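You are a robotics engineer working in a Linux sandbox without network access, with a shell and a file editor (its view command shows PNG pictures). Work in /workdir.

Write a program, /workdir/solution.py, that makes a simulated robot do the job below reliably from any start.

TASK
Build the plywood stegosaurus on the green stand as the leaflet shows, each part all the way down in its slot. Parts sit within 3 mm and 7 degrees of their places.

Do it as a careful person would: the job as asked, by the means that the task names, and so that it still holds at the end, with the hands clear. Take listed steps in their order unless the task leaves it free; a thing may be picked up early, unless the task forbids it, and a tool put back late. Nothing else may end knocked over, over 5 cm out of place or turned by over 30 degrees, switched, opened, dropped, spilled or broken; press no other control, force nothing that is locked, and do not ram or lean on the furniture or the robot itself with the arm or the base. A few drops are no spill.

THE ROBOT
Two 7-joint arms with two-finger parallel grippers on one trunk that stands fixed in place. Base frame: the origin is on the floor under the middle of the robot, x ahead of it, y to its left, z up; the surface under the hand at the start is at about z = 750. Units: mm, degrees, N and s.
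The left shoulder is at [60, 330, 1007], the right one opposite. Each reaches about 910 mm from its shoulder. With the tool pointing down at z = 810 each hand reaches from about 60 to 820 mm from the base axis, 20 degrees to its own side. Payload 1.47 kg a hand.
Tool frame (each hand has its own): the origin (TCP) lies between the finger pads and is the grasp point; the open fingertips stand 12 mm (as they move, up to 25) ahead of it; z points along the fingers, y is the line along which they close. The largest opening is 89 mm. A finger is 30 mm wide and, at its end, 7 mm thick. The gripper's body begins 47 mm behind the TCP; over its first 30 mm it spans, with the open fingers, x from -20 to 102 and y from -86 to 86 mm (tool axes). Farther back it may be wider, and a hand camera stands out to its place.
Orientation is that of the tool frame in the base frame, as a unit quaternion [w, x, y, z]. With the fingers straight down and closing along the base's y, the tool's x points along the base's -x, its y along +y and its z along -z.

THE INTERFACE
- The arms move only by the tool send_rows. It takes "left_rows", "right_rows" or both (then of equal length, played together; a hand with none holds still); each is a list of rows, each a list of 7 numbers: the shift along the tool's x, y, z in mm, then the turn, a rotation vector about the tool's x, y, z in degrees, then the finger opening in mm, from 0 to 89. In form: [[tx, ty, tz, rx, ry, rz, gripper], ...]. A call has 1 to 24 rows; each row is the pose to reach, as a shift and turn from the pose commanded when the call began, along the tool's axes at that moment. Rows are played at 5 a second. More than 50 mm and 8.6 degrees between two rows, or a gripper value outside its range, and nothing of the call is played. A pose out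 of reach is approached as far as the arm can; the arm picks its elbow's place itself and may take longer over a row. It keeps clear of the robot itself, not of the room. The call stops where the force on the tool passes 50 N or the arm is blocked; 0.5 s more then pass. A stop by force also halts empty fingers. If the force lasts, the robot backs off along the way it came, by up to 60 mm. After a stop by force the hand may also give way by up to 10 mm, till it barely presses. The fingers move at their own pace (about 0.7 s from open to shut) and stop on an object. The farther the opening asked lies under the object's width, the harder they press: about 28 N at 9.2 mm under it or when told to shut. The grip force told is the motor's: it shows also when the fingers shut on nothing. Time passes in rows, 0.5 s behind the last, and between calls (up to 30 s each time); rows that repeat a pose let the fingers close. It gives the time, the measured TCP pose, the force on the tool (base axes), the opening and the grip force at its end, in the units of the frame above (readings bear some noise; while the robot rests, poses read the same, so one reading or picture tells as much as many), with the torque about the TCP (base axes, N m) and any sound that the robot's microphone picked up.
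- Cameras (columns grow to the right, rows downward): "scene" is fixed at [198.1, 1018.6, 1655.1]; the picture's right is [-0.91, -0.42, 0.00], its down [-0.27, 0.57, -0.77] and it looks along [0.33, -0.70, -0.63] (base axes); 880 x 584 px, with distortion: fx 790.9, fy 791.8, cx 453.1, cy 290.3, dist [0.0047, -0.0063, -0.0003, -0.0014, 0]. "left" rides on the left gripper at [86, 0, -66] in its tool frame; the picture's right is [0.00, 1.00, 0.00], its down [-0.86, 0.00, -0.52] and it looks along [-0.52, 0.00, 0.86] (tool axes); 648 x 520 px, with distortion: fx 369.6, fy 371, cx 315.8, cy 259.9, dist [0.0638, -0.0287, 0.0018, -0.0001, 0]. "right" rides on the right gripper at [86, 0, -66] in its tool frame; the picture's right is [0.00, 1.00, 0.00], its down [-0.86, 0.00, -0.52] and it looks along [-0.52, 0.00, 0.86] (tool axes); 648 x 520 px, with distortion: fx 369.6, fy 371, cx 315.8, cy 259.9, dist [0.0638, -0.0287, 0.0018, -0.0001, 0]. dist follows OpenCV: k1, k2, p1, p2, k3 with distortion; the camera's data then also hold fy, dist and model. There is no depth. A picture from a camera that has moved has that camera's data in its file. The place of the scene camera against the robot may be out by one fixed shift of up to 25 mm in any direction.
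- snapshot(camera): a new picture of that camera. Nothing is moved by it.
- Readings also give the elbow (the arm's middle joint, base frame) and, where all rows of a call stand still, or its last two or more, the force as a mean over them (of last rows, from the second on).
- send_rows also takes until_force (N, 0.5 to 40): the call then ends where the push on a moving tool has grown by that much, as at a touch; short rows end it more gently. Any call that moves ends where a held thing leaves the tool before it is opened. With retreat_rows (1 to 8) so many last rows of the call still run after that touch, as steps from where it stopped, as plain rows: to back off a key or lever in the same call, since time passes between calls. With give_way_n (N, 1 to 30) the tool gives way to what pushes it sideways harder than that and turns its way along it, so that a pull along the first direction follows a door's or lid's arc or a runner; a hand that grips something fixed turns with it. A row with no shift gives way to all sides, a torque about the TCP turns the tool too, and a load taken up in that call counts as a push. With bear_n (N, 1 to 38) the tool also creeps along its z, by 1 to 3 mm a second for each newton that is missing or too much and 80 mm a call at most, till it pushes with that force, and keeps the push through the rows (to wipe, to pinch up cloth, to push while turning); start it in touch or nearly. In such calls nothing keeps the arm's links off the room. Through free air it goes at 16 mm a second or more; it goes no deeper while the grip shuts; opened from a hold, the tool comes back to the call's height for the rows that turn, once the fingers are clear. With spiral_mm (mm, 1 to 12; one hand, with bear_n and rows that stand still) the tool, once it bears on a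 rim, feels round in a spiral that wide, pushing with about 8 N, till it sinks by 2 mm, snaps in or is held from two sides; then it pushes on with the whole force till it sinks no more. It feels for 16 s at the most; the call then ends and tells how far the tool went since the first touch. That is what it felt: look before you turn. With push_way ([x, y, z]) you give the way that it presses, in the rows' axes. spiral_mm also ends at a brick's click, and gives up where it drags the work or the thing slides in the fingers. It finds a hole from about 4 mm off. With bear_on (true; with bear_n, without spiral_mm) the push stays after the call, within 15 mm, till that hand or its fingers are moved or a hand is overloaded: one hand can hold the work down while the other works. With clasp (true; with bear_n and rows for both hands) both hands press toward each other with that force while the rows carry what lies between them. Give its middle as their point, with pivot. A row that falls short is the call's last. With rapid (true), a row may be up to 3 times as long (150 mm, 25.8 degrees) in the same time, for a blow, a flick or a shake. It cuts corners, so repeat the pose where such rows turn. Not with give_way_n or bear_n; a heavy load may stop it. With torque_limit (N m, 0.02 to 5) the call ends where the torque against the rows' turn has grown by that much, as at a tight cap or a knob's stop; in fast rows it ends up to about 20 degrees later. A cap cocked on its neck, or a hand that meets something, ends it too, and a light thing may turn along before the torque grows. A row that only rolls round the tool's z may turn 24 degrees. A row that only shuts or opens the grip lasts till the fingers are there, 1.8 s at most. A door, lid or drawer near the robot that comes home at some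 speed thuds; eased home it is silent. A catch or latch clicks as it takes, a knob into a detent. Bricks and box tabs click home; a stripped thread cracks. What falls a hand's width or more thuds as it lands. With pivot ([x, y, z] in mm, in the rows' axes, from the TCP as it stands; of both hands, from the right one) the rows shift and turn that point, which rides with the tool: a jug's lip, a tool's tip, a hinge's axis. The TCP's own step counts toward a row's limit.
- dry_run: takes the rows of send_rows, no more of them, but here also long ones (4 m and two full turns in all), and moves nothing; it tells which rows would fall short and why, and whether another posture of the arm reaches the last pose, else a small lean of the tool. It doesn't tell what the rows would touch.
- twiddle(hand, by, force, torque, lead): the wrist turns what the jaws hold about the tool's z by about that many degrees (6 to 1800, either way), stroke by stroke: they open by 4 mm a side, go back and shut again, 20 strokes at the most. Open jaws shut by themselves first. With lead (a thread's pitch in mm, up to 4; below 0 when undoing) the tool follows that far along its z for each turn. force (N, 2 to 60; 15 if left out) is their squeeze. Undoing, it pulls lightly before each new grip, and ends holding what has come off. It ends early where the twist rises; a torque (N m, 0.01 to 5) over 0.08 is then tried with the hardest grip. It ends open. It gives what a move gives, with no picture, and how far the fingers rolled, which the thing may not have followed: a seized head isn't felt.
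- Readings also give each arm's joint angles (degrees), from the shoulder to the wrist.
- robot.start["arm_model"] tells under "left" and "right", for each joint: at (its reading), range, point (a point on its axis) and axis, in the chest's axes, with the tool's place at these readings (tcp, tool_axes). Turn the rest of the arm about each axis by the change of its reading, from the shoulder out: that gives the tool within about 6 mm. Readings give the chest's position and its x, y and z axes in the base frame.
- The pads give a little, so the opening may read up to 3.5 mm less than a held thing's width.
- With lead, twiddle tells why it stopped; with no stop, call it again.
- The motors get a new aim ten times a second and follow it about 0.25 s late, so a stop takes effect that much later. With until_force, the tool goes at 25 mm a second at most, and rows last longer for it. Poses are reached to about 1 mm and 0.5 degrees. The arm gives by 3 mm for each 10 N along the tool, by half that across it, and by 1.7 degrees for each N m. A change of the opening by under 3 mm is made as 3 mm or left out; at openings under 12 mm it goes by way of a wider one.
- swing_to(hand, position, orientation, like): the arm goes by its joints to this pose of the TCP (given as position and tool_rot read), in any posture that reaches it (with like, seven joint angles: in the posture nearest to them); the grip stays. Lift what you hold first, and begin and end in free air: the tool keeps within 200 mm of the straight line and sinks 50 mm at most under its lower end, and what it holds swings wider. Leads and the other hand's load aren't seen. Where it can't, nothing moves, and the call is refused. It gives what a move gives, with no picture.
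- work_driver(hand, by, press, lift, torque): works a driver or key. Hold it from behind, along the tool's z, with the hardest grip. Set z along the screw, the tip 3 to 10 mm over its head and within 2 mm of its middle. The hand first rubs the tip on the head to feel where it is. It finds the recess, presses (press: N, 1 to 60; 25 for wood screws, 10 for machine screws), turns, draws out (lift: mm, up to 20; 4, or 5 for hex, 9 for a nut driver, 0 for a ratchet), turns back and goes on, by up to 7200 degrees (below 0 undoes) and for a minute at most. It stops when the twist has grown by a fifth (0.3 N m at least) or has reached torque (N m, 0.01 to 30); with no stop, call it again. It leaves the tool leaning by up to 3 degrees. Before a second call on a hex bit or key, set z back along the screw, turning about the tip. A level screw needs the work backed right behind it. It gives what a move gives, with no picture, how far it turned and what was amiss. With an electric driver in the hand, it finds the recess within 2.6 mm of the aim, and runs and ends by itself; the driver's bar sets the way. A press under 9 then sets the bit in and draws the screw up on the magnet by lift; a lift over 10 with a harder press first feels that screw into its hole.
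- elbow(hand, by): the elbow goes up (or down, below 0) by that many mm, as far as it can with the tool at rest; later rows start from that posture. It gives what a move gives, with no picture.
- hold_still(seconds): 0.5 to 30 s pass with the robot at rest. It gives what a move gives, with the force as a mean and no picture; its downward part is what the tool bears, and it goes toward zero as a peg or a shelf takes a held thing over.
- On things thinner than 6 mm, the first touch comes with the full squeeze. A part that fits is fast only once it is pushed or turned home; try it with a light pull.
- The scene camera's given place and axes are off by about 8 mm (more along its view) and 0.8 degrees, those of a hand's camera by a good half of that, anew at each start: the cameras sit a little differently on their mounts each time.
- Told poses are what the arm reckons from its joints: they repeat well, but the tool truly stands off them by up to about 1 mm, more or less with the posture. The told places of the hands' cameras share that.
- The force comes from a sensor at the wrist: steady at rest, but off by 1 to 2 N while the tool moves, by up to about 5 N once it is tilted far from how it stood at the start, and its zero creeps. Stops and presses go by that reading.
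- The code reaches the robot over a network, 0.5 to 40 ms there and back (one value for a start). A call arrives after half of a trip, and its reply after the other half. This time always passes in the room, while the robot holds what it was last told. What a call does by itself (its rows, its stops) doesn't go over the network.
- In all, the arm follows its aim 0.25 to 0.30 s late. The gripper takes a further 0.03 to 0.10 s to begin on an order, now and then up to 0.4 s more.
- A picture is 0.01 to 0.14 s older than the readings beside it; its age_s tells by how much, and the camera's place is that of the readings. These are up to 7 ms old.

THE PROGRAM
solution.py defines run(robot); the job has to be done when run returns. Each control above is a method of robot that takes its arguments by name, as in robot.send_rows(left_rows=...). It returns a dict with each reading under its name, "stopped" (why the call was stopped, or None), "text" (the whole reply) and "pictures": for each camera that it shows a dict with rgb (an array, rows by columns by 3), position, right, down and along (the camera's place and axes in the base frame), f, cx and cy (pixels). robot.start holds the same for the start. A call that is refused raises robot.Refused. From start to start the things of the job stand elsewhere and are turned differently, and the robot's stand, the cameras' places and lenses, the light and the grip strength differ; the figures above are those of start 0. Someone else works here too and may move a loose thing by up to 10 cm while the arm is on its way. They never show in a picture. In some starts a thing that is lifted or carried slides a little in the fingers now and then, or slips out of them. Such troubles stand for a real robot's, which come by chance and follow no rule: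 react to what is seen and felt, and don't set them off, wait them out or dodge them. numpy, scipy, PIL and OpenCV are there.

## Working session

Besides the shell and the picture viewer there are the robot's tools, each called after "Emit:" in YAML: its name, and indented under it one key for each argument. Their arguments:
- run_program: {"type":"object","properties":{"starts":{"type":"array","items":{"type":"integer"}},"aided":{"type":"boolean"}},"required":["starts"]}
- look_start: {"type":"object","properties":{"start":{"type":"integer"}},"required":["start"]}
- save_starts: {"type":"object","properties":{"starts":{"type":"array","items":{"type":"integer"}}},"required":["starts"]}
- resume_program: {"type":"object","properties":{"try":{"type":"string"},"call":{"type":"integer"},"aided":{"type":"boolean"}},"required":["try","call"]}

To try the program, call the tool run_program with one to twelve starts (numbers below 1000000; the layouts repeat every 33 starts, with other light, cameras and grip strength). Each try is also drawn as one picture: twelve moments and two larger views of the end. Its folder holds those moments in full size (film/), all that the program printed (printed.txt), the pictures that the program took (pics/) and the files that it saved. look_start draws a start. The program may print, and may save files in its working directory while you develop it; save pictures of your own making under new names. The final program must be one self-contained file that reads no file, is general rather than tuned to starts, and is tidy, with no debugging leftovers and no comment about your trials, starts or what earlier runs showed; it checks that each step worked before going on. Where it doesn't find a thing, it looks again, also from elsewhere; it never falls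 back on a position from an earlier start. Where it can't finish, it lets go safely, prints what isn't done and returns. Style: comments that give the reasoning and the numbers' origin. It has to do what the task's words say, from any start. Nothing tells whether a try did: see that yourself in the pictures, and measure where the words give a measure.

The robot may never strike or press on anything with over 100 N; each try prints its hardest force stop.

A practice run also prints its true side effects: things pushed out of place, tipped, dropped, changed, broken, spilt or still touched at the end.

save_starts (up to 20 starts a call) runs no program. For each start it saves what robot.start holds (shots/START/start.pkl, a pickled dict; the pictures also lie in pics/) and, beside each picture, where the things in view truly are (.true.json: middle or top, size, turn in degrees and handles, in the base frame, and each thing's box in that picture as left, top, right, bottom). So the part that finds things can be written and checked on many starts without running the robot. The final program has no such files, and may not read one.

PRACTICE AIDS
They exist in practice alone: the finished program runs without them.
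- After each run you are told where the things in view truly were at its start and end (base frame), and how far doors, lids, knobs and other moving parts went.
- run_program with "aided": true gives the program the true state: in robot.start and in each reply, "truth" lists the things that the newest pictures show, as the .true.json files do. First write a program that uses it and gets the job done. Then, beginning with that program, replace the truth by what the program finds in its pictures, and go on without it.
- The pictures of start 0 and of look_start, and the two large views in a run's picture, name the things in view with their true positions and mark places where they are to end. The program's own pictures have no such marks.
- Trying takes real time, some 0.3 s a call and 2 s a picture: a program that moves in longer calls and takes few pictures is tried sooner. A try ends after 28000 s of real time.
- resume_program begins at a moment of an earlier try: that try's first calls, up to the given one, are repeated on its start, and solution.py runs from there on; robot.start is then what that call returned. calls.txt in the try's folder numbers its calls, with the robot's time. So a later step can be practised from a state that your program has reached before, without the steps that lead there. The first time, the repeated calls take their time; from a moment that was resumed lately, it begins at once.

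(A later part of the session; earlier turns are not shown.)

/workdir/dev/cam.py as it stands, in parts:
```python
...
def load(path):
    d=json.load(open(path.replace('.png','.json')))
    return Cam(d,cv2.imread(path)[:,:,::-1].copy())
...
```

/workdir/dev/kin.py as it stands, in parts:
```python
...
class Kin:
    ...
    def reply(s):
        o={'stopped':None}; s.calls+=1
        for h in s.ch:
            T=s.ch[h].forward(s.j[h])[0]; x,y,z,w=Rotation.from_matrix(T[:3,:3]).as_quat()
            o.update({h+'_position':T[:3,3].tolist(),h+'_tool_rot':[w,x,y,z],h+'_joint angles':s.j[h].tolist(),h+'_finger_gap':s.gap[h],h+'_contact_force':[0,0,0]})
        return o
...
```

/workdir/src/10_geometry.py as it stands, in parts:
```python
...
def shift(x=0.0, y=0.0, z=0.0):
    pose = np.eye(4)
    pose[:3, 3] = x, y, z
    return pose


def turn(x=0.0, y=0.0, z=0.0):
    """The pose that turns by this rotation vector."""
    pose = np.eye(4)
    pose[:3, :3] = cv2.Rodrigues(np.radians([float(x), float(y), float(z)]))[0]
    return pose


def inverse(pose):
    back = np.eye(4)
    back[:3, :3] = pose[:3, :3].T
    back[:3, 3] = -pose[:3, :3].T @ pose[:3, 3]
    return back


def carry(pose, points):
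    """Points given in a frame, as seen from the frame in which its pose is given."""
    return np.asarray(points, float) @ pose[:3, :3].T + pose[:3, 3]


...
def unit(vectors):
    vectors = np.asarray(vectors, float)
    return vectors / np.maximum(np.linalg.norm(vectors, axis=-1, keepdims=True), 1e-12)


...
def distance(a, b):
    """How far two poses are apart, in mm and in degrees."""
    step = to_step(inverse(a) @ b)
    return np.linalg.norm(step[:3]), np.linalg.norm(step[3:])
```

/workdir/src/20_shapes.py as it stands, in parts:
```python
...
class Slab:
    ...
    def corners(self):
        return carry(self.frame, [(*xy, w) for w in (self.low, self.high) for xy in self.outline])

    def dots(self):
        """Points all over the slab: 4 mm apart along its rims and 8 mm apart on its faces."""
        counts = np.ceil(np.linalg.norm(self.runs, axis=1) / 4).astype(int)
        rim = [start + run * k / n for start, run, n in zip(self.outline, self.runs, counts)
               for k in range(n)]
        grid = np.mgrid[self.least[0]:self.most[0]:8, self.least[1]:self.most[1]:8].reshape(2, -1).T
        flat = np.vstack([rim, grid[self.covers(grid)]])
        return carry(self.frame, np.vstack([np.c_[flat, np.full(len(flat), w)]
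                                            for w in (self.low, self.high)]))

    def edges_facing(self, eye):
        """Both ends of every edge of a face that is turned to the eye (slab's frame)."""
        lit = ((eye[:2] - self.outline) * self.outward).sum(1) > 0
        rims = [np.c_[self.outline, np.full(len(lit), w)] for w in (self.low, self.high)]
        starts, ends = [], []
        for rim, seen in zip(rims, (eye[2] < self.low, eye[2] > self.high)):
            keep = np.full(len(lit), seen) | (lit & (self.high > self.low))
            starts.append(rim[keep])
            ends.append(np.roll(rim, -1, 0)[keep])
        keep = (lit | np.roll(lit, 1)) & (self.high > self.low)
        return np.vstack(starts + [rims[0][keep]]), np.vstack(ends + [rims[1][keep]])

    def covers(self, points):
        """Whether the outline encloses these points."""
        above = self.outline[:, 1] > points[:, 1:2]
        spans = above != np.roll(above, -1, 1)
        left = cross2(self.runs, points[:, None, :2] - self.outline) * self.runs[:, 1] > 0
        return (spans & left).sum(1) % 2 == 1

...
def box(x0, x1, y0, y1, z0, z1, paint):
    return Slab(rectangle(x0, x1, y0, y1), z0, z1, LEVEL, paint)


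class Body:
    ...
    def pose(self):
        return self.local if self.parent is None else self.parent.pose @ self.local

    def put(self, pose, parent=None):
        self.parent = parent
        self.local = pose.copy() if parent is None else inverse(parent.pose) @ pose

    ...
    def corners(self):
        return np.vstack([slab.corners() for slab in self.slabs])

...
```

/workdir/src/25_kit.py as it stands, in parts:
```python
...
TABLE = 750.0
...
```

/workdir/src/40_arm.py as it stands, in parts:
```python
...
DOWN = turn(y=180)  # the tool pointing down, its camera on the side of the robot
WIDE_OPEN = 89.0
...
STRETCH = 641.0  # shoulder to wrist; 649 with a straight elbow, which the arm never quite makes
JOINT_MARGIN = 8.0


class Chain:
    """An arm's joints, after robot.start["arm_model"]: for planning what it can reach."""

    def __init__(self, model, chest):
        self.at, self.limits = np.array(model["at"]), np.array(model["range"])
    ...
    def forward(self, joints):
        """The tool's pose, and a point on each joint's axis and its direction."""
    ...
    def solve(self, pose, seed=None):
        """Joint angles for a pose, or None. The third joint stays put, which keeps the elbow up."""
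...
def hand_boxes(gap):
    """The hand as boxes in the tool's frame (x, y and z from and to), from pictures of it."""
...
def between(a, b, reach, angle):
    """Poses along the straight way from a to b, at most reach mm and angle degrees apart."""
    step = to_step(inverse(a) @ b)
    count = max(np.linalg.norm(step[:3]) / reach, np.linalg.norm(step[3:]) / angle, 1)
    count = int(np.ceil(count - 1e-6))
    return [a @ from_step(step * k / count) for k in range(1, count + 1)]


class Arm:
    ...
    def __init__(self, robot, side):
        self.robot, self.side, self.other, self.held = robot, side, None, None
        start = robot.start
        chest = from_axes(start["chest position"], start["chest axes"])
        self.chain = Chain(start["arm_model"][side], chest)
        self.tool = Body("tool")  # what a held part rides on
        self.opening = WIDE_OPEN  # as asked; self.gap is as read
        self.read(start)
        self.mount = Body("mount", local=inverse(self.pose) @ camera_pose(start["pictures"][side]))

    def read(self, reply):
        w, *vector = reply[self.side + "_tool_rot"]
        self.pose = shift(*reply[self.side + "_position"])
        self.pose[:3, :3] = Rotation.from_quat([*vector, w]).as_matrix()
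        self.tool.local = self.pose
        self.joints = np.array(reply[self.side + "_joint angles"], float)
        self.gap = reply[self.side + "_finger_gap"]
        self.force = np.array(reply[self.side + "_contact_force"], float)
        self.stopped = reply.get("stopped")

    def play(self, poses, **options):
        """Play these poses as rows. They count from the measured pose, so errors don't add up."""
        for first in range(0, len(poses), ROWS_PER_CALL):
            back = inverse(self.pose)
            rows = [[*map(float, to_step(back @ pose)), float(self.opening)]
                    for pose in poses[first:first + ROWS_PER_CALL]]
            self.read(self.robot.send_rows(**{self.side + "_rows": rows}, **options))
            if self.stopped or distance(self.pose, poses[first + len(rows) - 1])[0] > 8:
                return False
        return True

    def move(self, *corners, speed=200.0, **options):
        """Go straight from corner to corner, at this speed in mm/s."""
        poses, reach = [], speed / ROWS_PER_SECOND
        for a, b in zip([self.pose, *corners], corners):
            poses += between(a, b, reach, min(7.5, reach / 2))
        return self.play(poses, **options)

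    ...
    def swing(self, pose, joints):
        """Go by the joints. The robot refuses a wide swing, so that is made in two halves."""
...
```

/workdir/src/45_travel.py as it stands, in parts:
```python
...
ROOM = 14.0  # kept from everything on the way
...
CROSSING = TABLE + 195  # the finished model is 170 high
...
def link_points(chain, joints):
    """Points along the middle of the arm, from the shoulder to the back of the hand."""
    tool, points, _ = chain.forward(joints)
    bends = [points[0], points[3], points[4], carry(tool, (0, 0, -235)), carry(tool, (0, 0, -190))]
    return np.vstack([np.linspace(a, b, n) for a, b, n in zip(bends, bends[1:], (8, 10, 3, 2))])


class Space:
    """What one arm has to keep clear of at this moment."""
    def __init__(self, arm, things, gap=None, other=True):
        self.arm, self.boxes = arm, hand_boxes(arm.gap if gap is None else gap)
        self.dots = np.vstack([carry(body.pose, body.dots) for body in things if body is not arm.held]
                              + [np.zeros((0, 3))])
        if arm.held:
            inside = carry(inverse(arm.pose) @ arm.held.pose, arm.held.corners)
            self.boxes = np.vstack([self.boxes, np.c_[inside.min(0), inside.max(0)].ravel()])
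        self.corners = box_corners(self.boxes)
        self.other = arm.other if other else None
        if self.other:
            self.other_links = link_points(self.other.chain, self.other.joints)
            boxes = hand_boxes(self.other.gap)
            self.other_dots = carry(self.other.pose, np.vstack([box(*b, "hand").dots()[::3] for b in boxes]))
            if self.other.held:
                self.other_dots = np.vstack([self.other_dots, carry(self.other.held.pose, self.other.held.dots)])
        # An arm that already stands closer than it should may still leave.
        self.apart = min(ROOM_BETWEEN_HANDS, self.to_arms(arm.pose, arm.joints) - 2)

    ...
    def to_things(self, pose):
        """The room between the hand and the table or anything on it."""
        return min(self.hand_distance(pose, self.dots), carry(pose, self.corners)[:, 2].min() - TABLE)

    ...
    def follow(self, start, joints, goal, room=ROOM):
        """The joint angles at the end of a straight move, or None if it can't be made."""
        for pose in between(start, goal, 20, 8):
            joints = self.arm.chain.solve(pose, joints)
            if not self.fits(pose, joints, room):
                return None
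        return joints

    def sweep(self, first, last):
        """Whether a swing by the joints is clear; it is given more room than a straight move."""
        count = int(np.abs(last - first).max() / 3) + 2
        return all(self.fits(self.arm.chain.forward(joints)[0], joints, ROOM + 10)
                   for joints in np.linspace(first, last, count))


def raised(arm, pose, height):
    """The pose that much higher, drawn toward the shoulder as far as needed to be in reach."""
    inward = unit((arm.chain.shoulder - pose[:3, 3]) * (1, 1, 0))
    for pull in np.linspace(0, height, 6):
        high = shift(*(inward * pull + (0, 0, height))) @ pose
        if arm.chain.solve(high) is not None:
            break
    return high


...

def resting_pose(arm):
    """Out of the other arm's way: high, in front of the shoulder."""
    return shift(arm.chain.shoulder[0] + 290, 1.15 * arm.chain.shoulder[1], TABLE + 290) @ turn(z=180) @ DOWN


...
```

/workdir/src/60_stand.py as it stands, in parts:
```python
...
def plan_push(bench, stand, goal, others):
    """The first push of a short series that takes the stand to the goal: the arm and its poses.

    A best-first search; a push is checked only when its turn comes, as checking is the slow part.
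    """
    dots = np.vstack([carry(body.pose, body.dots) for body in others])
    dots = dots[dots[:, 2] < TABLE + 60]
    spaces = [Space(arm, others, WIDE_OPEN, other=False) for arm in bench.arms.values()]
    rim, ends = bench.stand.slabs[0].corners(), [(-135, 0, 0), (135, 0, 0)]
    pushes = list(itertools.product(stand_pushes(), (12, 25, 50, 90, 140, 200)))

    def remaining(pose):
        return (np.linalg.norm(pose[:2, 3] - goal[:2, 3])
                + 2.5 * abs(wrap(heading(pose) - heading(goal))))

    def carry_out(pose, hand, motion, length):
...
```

```bash
cd /workdir && python3 - <<'EOF'
import re
p='src/45_travel.py'; s=open(p).read()
old=s[s.index("        self.other = arm.other if other else None"):s.index("        # An arm that already stands closer")]
new='''        self.other = arm.other if other else None
        if self.other:
            stations = [(self.other.pose, self.other.joints)] + self.other.reserved
            dots = [box(*sides, "hand").dots()[::4] for sides in hand_boxes(self.other.gap)]
            if self.other.held:
                dots.append(carry(self.other.held.local, self.other.held.dots[::3]))
            self.other_dots = np.vstack([carry(pose, np.vstack(dots)) for pose, _ in stations])
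            self.other_links = np.vstack([link_points(self.other.chain, joints) for _, joints in stations])
'''
s=s.replace(old,new)
old=s[s.index("def raised("):s.index("def resting_pose")]
new='''def raised(arm, pose, height, least_pull=0.0):
    """The pose that much higher, drawn toward the shoulder as far as needed to be in reach."""
    inward = unit((arm.chain.shoulder - pose[:3, 3]) * (1, 1, 0))
    for pull in least_pull + np.linspace(0, height, 6):
        high = shift(*(inward * pull + (0, 0, height))) @ pose
        if arm.chain.solve(high) is not None:
            break
    return high


def ways_up(space, pose, joints, room):
    """Poses above all things, even shifted ones, that lie a straight move away; with their joints."""
    needed = max(CROSSING - carry(pose, space.corners)[:, 2].min(), 0)
    found = []
    for extra, pull in ((0, 0), (50, 0), (40, 90), (120, 0), (120, 160), (200, 80)):
        high = raised(space.arm, pose, needed + extra, pull) if needed + extra else pose
        there = None if joints is None else space.follow(pose, joints, high, room)
        if there is not None:
            found.append((high, there))
            yield found[-1]


def plan_way(arm, goal, things):
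    """A clear way to the goal, as a function that goes there, or None.

    All but short ways lead up, across and down. An empty hand crosses by a swing, which also sets
    the elbow right again; a part goes straight if it can.
    """
    apart, askew = distance(arm.pose, goal)
    if apart < 0.3 and askew < 0.1:
        return lambda: True
    space = Space(arm, things)
    room = min(ROOM, space.to_things(arm.pose) - 1.5, space.to_things(goal) - 1.5)
    if apart < 130 and askew < 25 and space.follow(arm.pose, arm.joints, goal, room) is not None:
        return lambda: arm.move(goal)
    ups, downs = ways_up(space, arm.pose, arm.joints, room), ways_up(space, goal, arm.chain.solve(goal), room)
    for (up, first), (down, last) in zip(ups, downs):
        straight = space.follow(up, first, down) if arm.held else None
        if straight is not None and space.follow(down, straight, goal, room) is not None:
            return lambda: arm.move(up, down, goal)
        if space.sweep(first, last):
            return lambda: arm.move(up) and arm.swing(down, last) and arm.move(goal)
    return None


'''
s=s.replace(old,new)
open(p,'w').write(s)
EOF
sed -n '/def ways_up/,/return None/p' src/45_travel.py | head -5
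```

```text
def ways_up(space, pose, joints, room):
    """Poses above all things, even shifted ones, that lie a straight move away; with their joints."""
    needed = max(CROSSING - carry(pose, space.corners)[:, 2].min(), 0)
    found = []
    for extra, pull in ((0, 0), (50, 0), (40, 90), (120, 0), (120, 160), (200, 80)):
```

```bash
cd /workdir && cat > src/45_travel.py <<'EOF'


# ----------------------------------------------------------------------------------------------
# Getting about: the robot keeps clear neither of the room nor of its other hand, so ways are checked
# ----------------------------------------------------------------------------------------------

LINK_RADIUS = 58.0
ROOM = 14.0  # kept from everything on the way
ROOM_BETWEEN_HANDS = 25.0
CROSSING = TABLE + 195  # the finished model is 170 high


def box_distance(boxes, points):
    """The least distance of any point to any box; below 0 where one is inside."""
    if not len(points):
        return np.inf
    out = np.maximum(boxes[:, None, 0::2] - points, points - boxes[:, None, 1::2])
    return (np.linalg.norm(np.maximum(out, 0), axis=-1) + np.minimum(out.max(-1), 0)).min()


def box_corners(boxes):
    return np.array([c for b in boxes for c in itertools.product(b[0:2], b[2:4], b[4:6])])


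@functools.cache
def hand_dots(gap):
    return np.vstack([box(*sides, "hand").dots() for sides in hand_boxes(gap)])


def link_points(chain, joints):
    """Points along the middle of the arm, from the shoulder to the back of the hand."""
    tool, points, _ = chain.forward(joints)
    bends = [points[0], points[3], points[4], carry(tool, (0, 0, -235)), carry(tool, (0, 0, -190))]
    return np.vstack([np.linspace(a, b, n) for a, b, n in zip(bends, bends[1:], (8, 10, 3, 2))])


class Space:
    """What one arm has to keep clear of at this moment; with a gap, as an empty hand that wide."""

    def __init__(self, arm, things, gap=None):
        self.arm, self.boxes = arm, hand_boxes(arm.gap if gap is None else gap)
        held = arm.held if gap is None else None
        self.dots = np.vstack([np.zeros((0, 3))] + [carry(body.pose, body.dots)
                                                    for body in things if body is not held])
        if held:
            inside = carry(held.local, held.corners)
            self.boxes = np.vstack([self.boxes, np.c_[inside.min(0), inside.max(0)].ravel()])
        self.corners = box_corners(self.boxes)

    @functools.cached_property
    def other(self):
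        """Points on the other hand and along its arm, as it stands and where it has reserved room."""
        other = self.arm.other
        stations, dots = [(other.pose, other.joints)] + other.reserved, hand_dots(round(other.gap))[::9]
        if other.held:
            dots = np.vstack([dots, carry(other.held.local, other.held.dots[::3])])
        return (np.vstack([carry(pose, dots) for pose, _ in stations]),
                np.vstack([link_points(other.chain, joints) for _, joints in stations]))

    @functools.cached_property
    def apart(self):
        """The room to keep from the other arm; one that already stands closer may still leave."""
        return min(ROOM_BETWEEN_HANDS, self.to_arms(self.arm.pose, self.arm.joints) - 2)

    def hand_distance(self, pose, points, most=50.0):
        points = carry(inverse(pose), points)
        near = ((points > self.corners.min(0) - most) & (points < self.corners.max(0) + most)).all(1)
        return min(box_distance(self.boxes, points[near]), most)

    def to_things(self, pose, most=30.0):
        """The room between the hand and the table or anything on it, if it is less than most."""
        return min(self.hand_distance(pose, self.dots, most), carry(pose, self.corners)[:, 2].min() - TABLE)

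    def to_arms(self, pose, joints):
        """The room between the two arms, and between this one's links and what is on the table."""
        (dots, other_links), links = self.other, link_points(self.arm.chain, joints)
        lowest = links[:, 2].min() - LINK_RADIUS
        crowd = np.vstack([self.dots[self.dots[:, 2] > lowest - 50], dots])
        return min(lowest - TABLE, cdist(links, crowd).min() - LINK_RADIUS,
                   cdist(links, other_links).min() - 2 * LINK_RADIUS, self.hand_distance(pose, dots),
                   self.hand_distance(pose, other_links, 50 + LINK_RADIUS) - LINK_RADIUS)

    def fits(self, pose, joints, room=ROOM):
        return joints is not None and self.to_things(pose) > room and self.to_arms(pose, joints) > self.apart

    def follow(self, start, joints, goal, room=ROOM):
        """The joint angles at the end of a straight move, or None if it can't be made."""
        for pose in between(start, goal, 20, 8):
            joints = None if joints is None else self.arm.chain.solve(pose, joints)
            if not self.fits(pose, joints, room):
                return None
        return joints

    def sweep(self, first, last):
        """Whether a swing by the joints is clear; it is given more room than a straight move."""
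        count = int(np.abs(last - first).max() / 3) + 2
        return all(self.fits(self.arm.chain.forward(joints)[0], joints, ROOM + 10)
                   for joints in np.linspace(first, last, count))


def raised(arm, pose, height, least_pull=0.0):
    """The pose that much higher, drawn toward the shoulder as far as needed to be in reach."""
    inward = unit((arm.chain.shoulder - pose[:3, 3]) * (1, 1, 0))
    for pull in least_pull + np.linspace(0, height, 6):
        high = shift(*(inward * pull + (0, 0, height))) @ pose
        if arm.chain.solve(high) is not None:
            break
    return high


def ways_up(space, pose, joints, room):
    """Poses a straight move away that are above all things, even shifted ones, with their joints."""
    needed = max(CROSSING - carry(pose, space.corners)[:, 2].min(), 0)
    for extra, pull in ((0, 0), (50, 0), (40, 90), (120, 0), (120, 160), (200, 80)):
        high = raised(space.arm, pose, needed + extra, pull)
        there = space.follow(pose, joints, high, room)
        if there is not None:
            yield high, there


def pairs(firsts, seconds):
    """All pairs from two slow generators, those of their early items first."""
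    known = [], []
    for first, second in itertools.zip_longest(firsts, seconds):
        if first:
            known[0].append(first)
            yield from ((first, other) for other in known[1])
        if second:
            known[1].append(second)
            yield from ((other, second) for other in known[0])


def plan_way(arm, goal, things):
    """A clear way to the goal, as a function that goes there, or None.

    All but short ways lead up, across and down. An empty hand crosses by a swing, which also sets
    the elbow right again; a part is carried straight where the joints allow it.
    """
    space, (apart, askew) = Space(arm, things), distance(arm.pose, goal)
    if apart < 1.5 and askew < 0.5:
        return lambda: True
    leaving, coming = (min(ROOM, space.to_things(pose) - 1.5) for pose in (arm.pose, goal))
    if apart < 130 and askew < 25:
        if space.follow(arm.pose, arm.joints, goal, min(leaving, coming)) is not None:
            return lambda: arm.move(goal)
    for (up, first), (down, last) in pairs(ways_up(space, arm.pose, arm.joints, leaving),
                                           ways_up(space, goal, arm.chain.solve(goal), coming)):
        if arm.held and space.follow(down, space.follow(up, first, down), goal, coming) is not None:
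            return lambda: arm.move(up, down, goal)
        if space.sweep(first, last):
            return lambda: arm.move(up) and arm.swing(down, last) and arm.move(goal)
    return None


def resting_pose(arm):
    """Out of the other arm's way: high, in front of the shoulder."""
    return shift(arm.chain.shoulder[0] + 290, 1.15 * arm.chain.shoulder[1], TABLE + 290) @ turn(z=180) @ DOWN


def travel(arm, goals, things):
    """Take the hand to the first goal that there is a way to; whether it got there.

    goals is a function, as the choice changes once an arm has gone to rest to make room.
    An arm that has reserved room is at work and stays.
    """
    for resting in (None, arm.other, arm, arm.other):
        if resting:
            way = None if resting.reserved else plan_way(resting, resting_pose(resting), things)
            if not (way and way()):
                continue
        for goal in itertools.islice(goals(), 5):
            way = plan_way(arm, goal, things)
            if way:
                return way()
    return False
EOF
python3 - <<'EOF'
p='/workdir/src/40_arm.py'; s=open(p).read()
s=s.replace('''JOINT_MARGIN = 8.0

''','''JOINT_MARGIN = 8.0


class Failed(Exception):
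    """A step that didn't work out."""

''')
s=s.replace('''        self.opening = WIDE_OPEN  # as asked; self.gap is as read
''','''        self.opening = WIDE_OPEN  # as asked; self.gap is as read
        self.reserved = []  # poses, with their joints, that the other arm is to keep clear of
''')
s=s.replace('''        self.stopped = reply.get("stopped")
''','''        self.stopped = reply.get("stopped")
        if self.held and self.gap < 1.0:
            part = self.let_go()
            raise Failed(f"the {part.name} slipped out of the fingers")

    def hold(self, part, grip):
        self.held, part.parent, part.local = part, self.tool, inverse(grip)

    def let_go(self):
        """The held part stays behind where it is now, on nothing known."""
        part, self.held = self.held, None
        part.put(part.pose)
        return part
''')
s=s.replace('''            poses += between(a, b, reach, min(7.5, reach / 2))
''','''            if not np.allclose(a, b):
                poses += between(a, b, reach, min(7.5, reach / 2))
''')
open(p,'w').write(s)
p='/workdir/src/20_shapes.py'; s=open(p).read()
old=s[s.index("    def dots(self):\n        \"\"\"Points all over"):s.index("    def edges_facing")]
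new='''    def rim(self, spacing):
        """Points along the outline."""
        counts = np.ceil(np.linalg.norm(self.runs, axis=1) / spacing).astype(int)
        return np.array([start + run * k / n for start, run, n in zip(self.outline, self.runs, counts)
                         for k in range(n)])

    def grid(self, spacing):
        """Points all over the inside of the outline."""
        points = np.mgrid[self.least[0] + spacing / 2:self.most[0]:spacing,
                          self.least[1] + spacing / 2:self.most[1]:spacing].reshape(2, -1).T
        return points[self.covers(points)]

    def lifted(self, points, levels):
        """Points of the outline's plane at these levels of the thickness, in the body's frame."""
        return carry(self.frame, np.vstack([np.c_[points, np.full(len(points), w)] for w in levels]))

    def dots(self):
        """Points all over the surface, too close for a fingertip to get between them."""
        walls = np.linspace(self.low, self.high, int((self.high - self.low) / 10) + 2)
        return np.vstack([self.lifted(self.rim(4), walls), self.lifted(self.grid(6.5), walls[[0, -1]])])

'''
s=s.replace(old,new)
open(p,'w').write(s)
p='/workdir/src/60_stand.py'; s=open(p).read()
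s=s.replace("Space(arm, others, WIDE_OPEN, other=False)","Space(arm, others, WIDE_OPEN)")
open(p,'w').write(s)
EOF
grep -n "gap" runs/018_start2/calls.txt | head -3; python3 - <<'EOF'
import pickle
st,log=pickle.load(open('/workdir/runs/018_start2/rec.pkl','rb'))
import collections
print(sorted(collections.Counter(round(o['left_finger_gap'],1) for n,k,o in log if isinstance(o,dict) and 'left_finger_gap' in o).items()))
print([ (n,list(o.keys())) for n,k,o in log if n=='snapshot'][0])
EOF
```

```text
[(4.8, 76), (5.1, 7), (14.1, 25), (19.5, 6), (20.3, 6), (88.8, 177)]
('snapshot', ['stopped', 'text', 'taken', 'pictures'])
```

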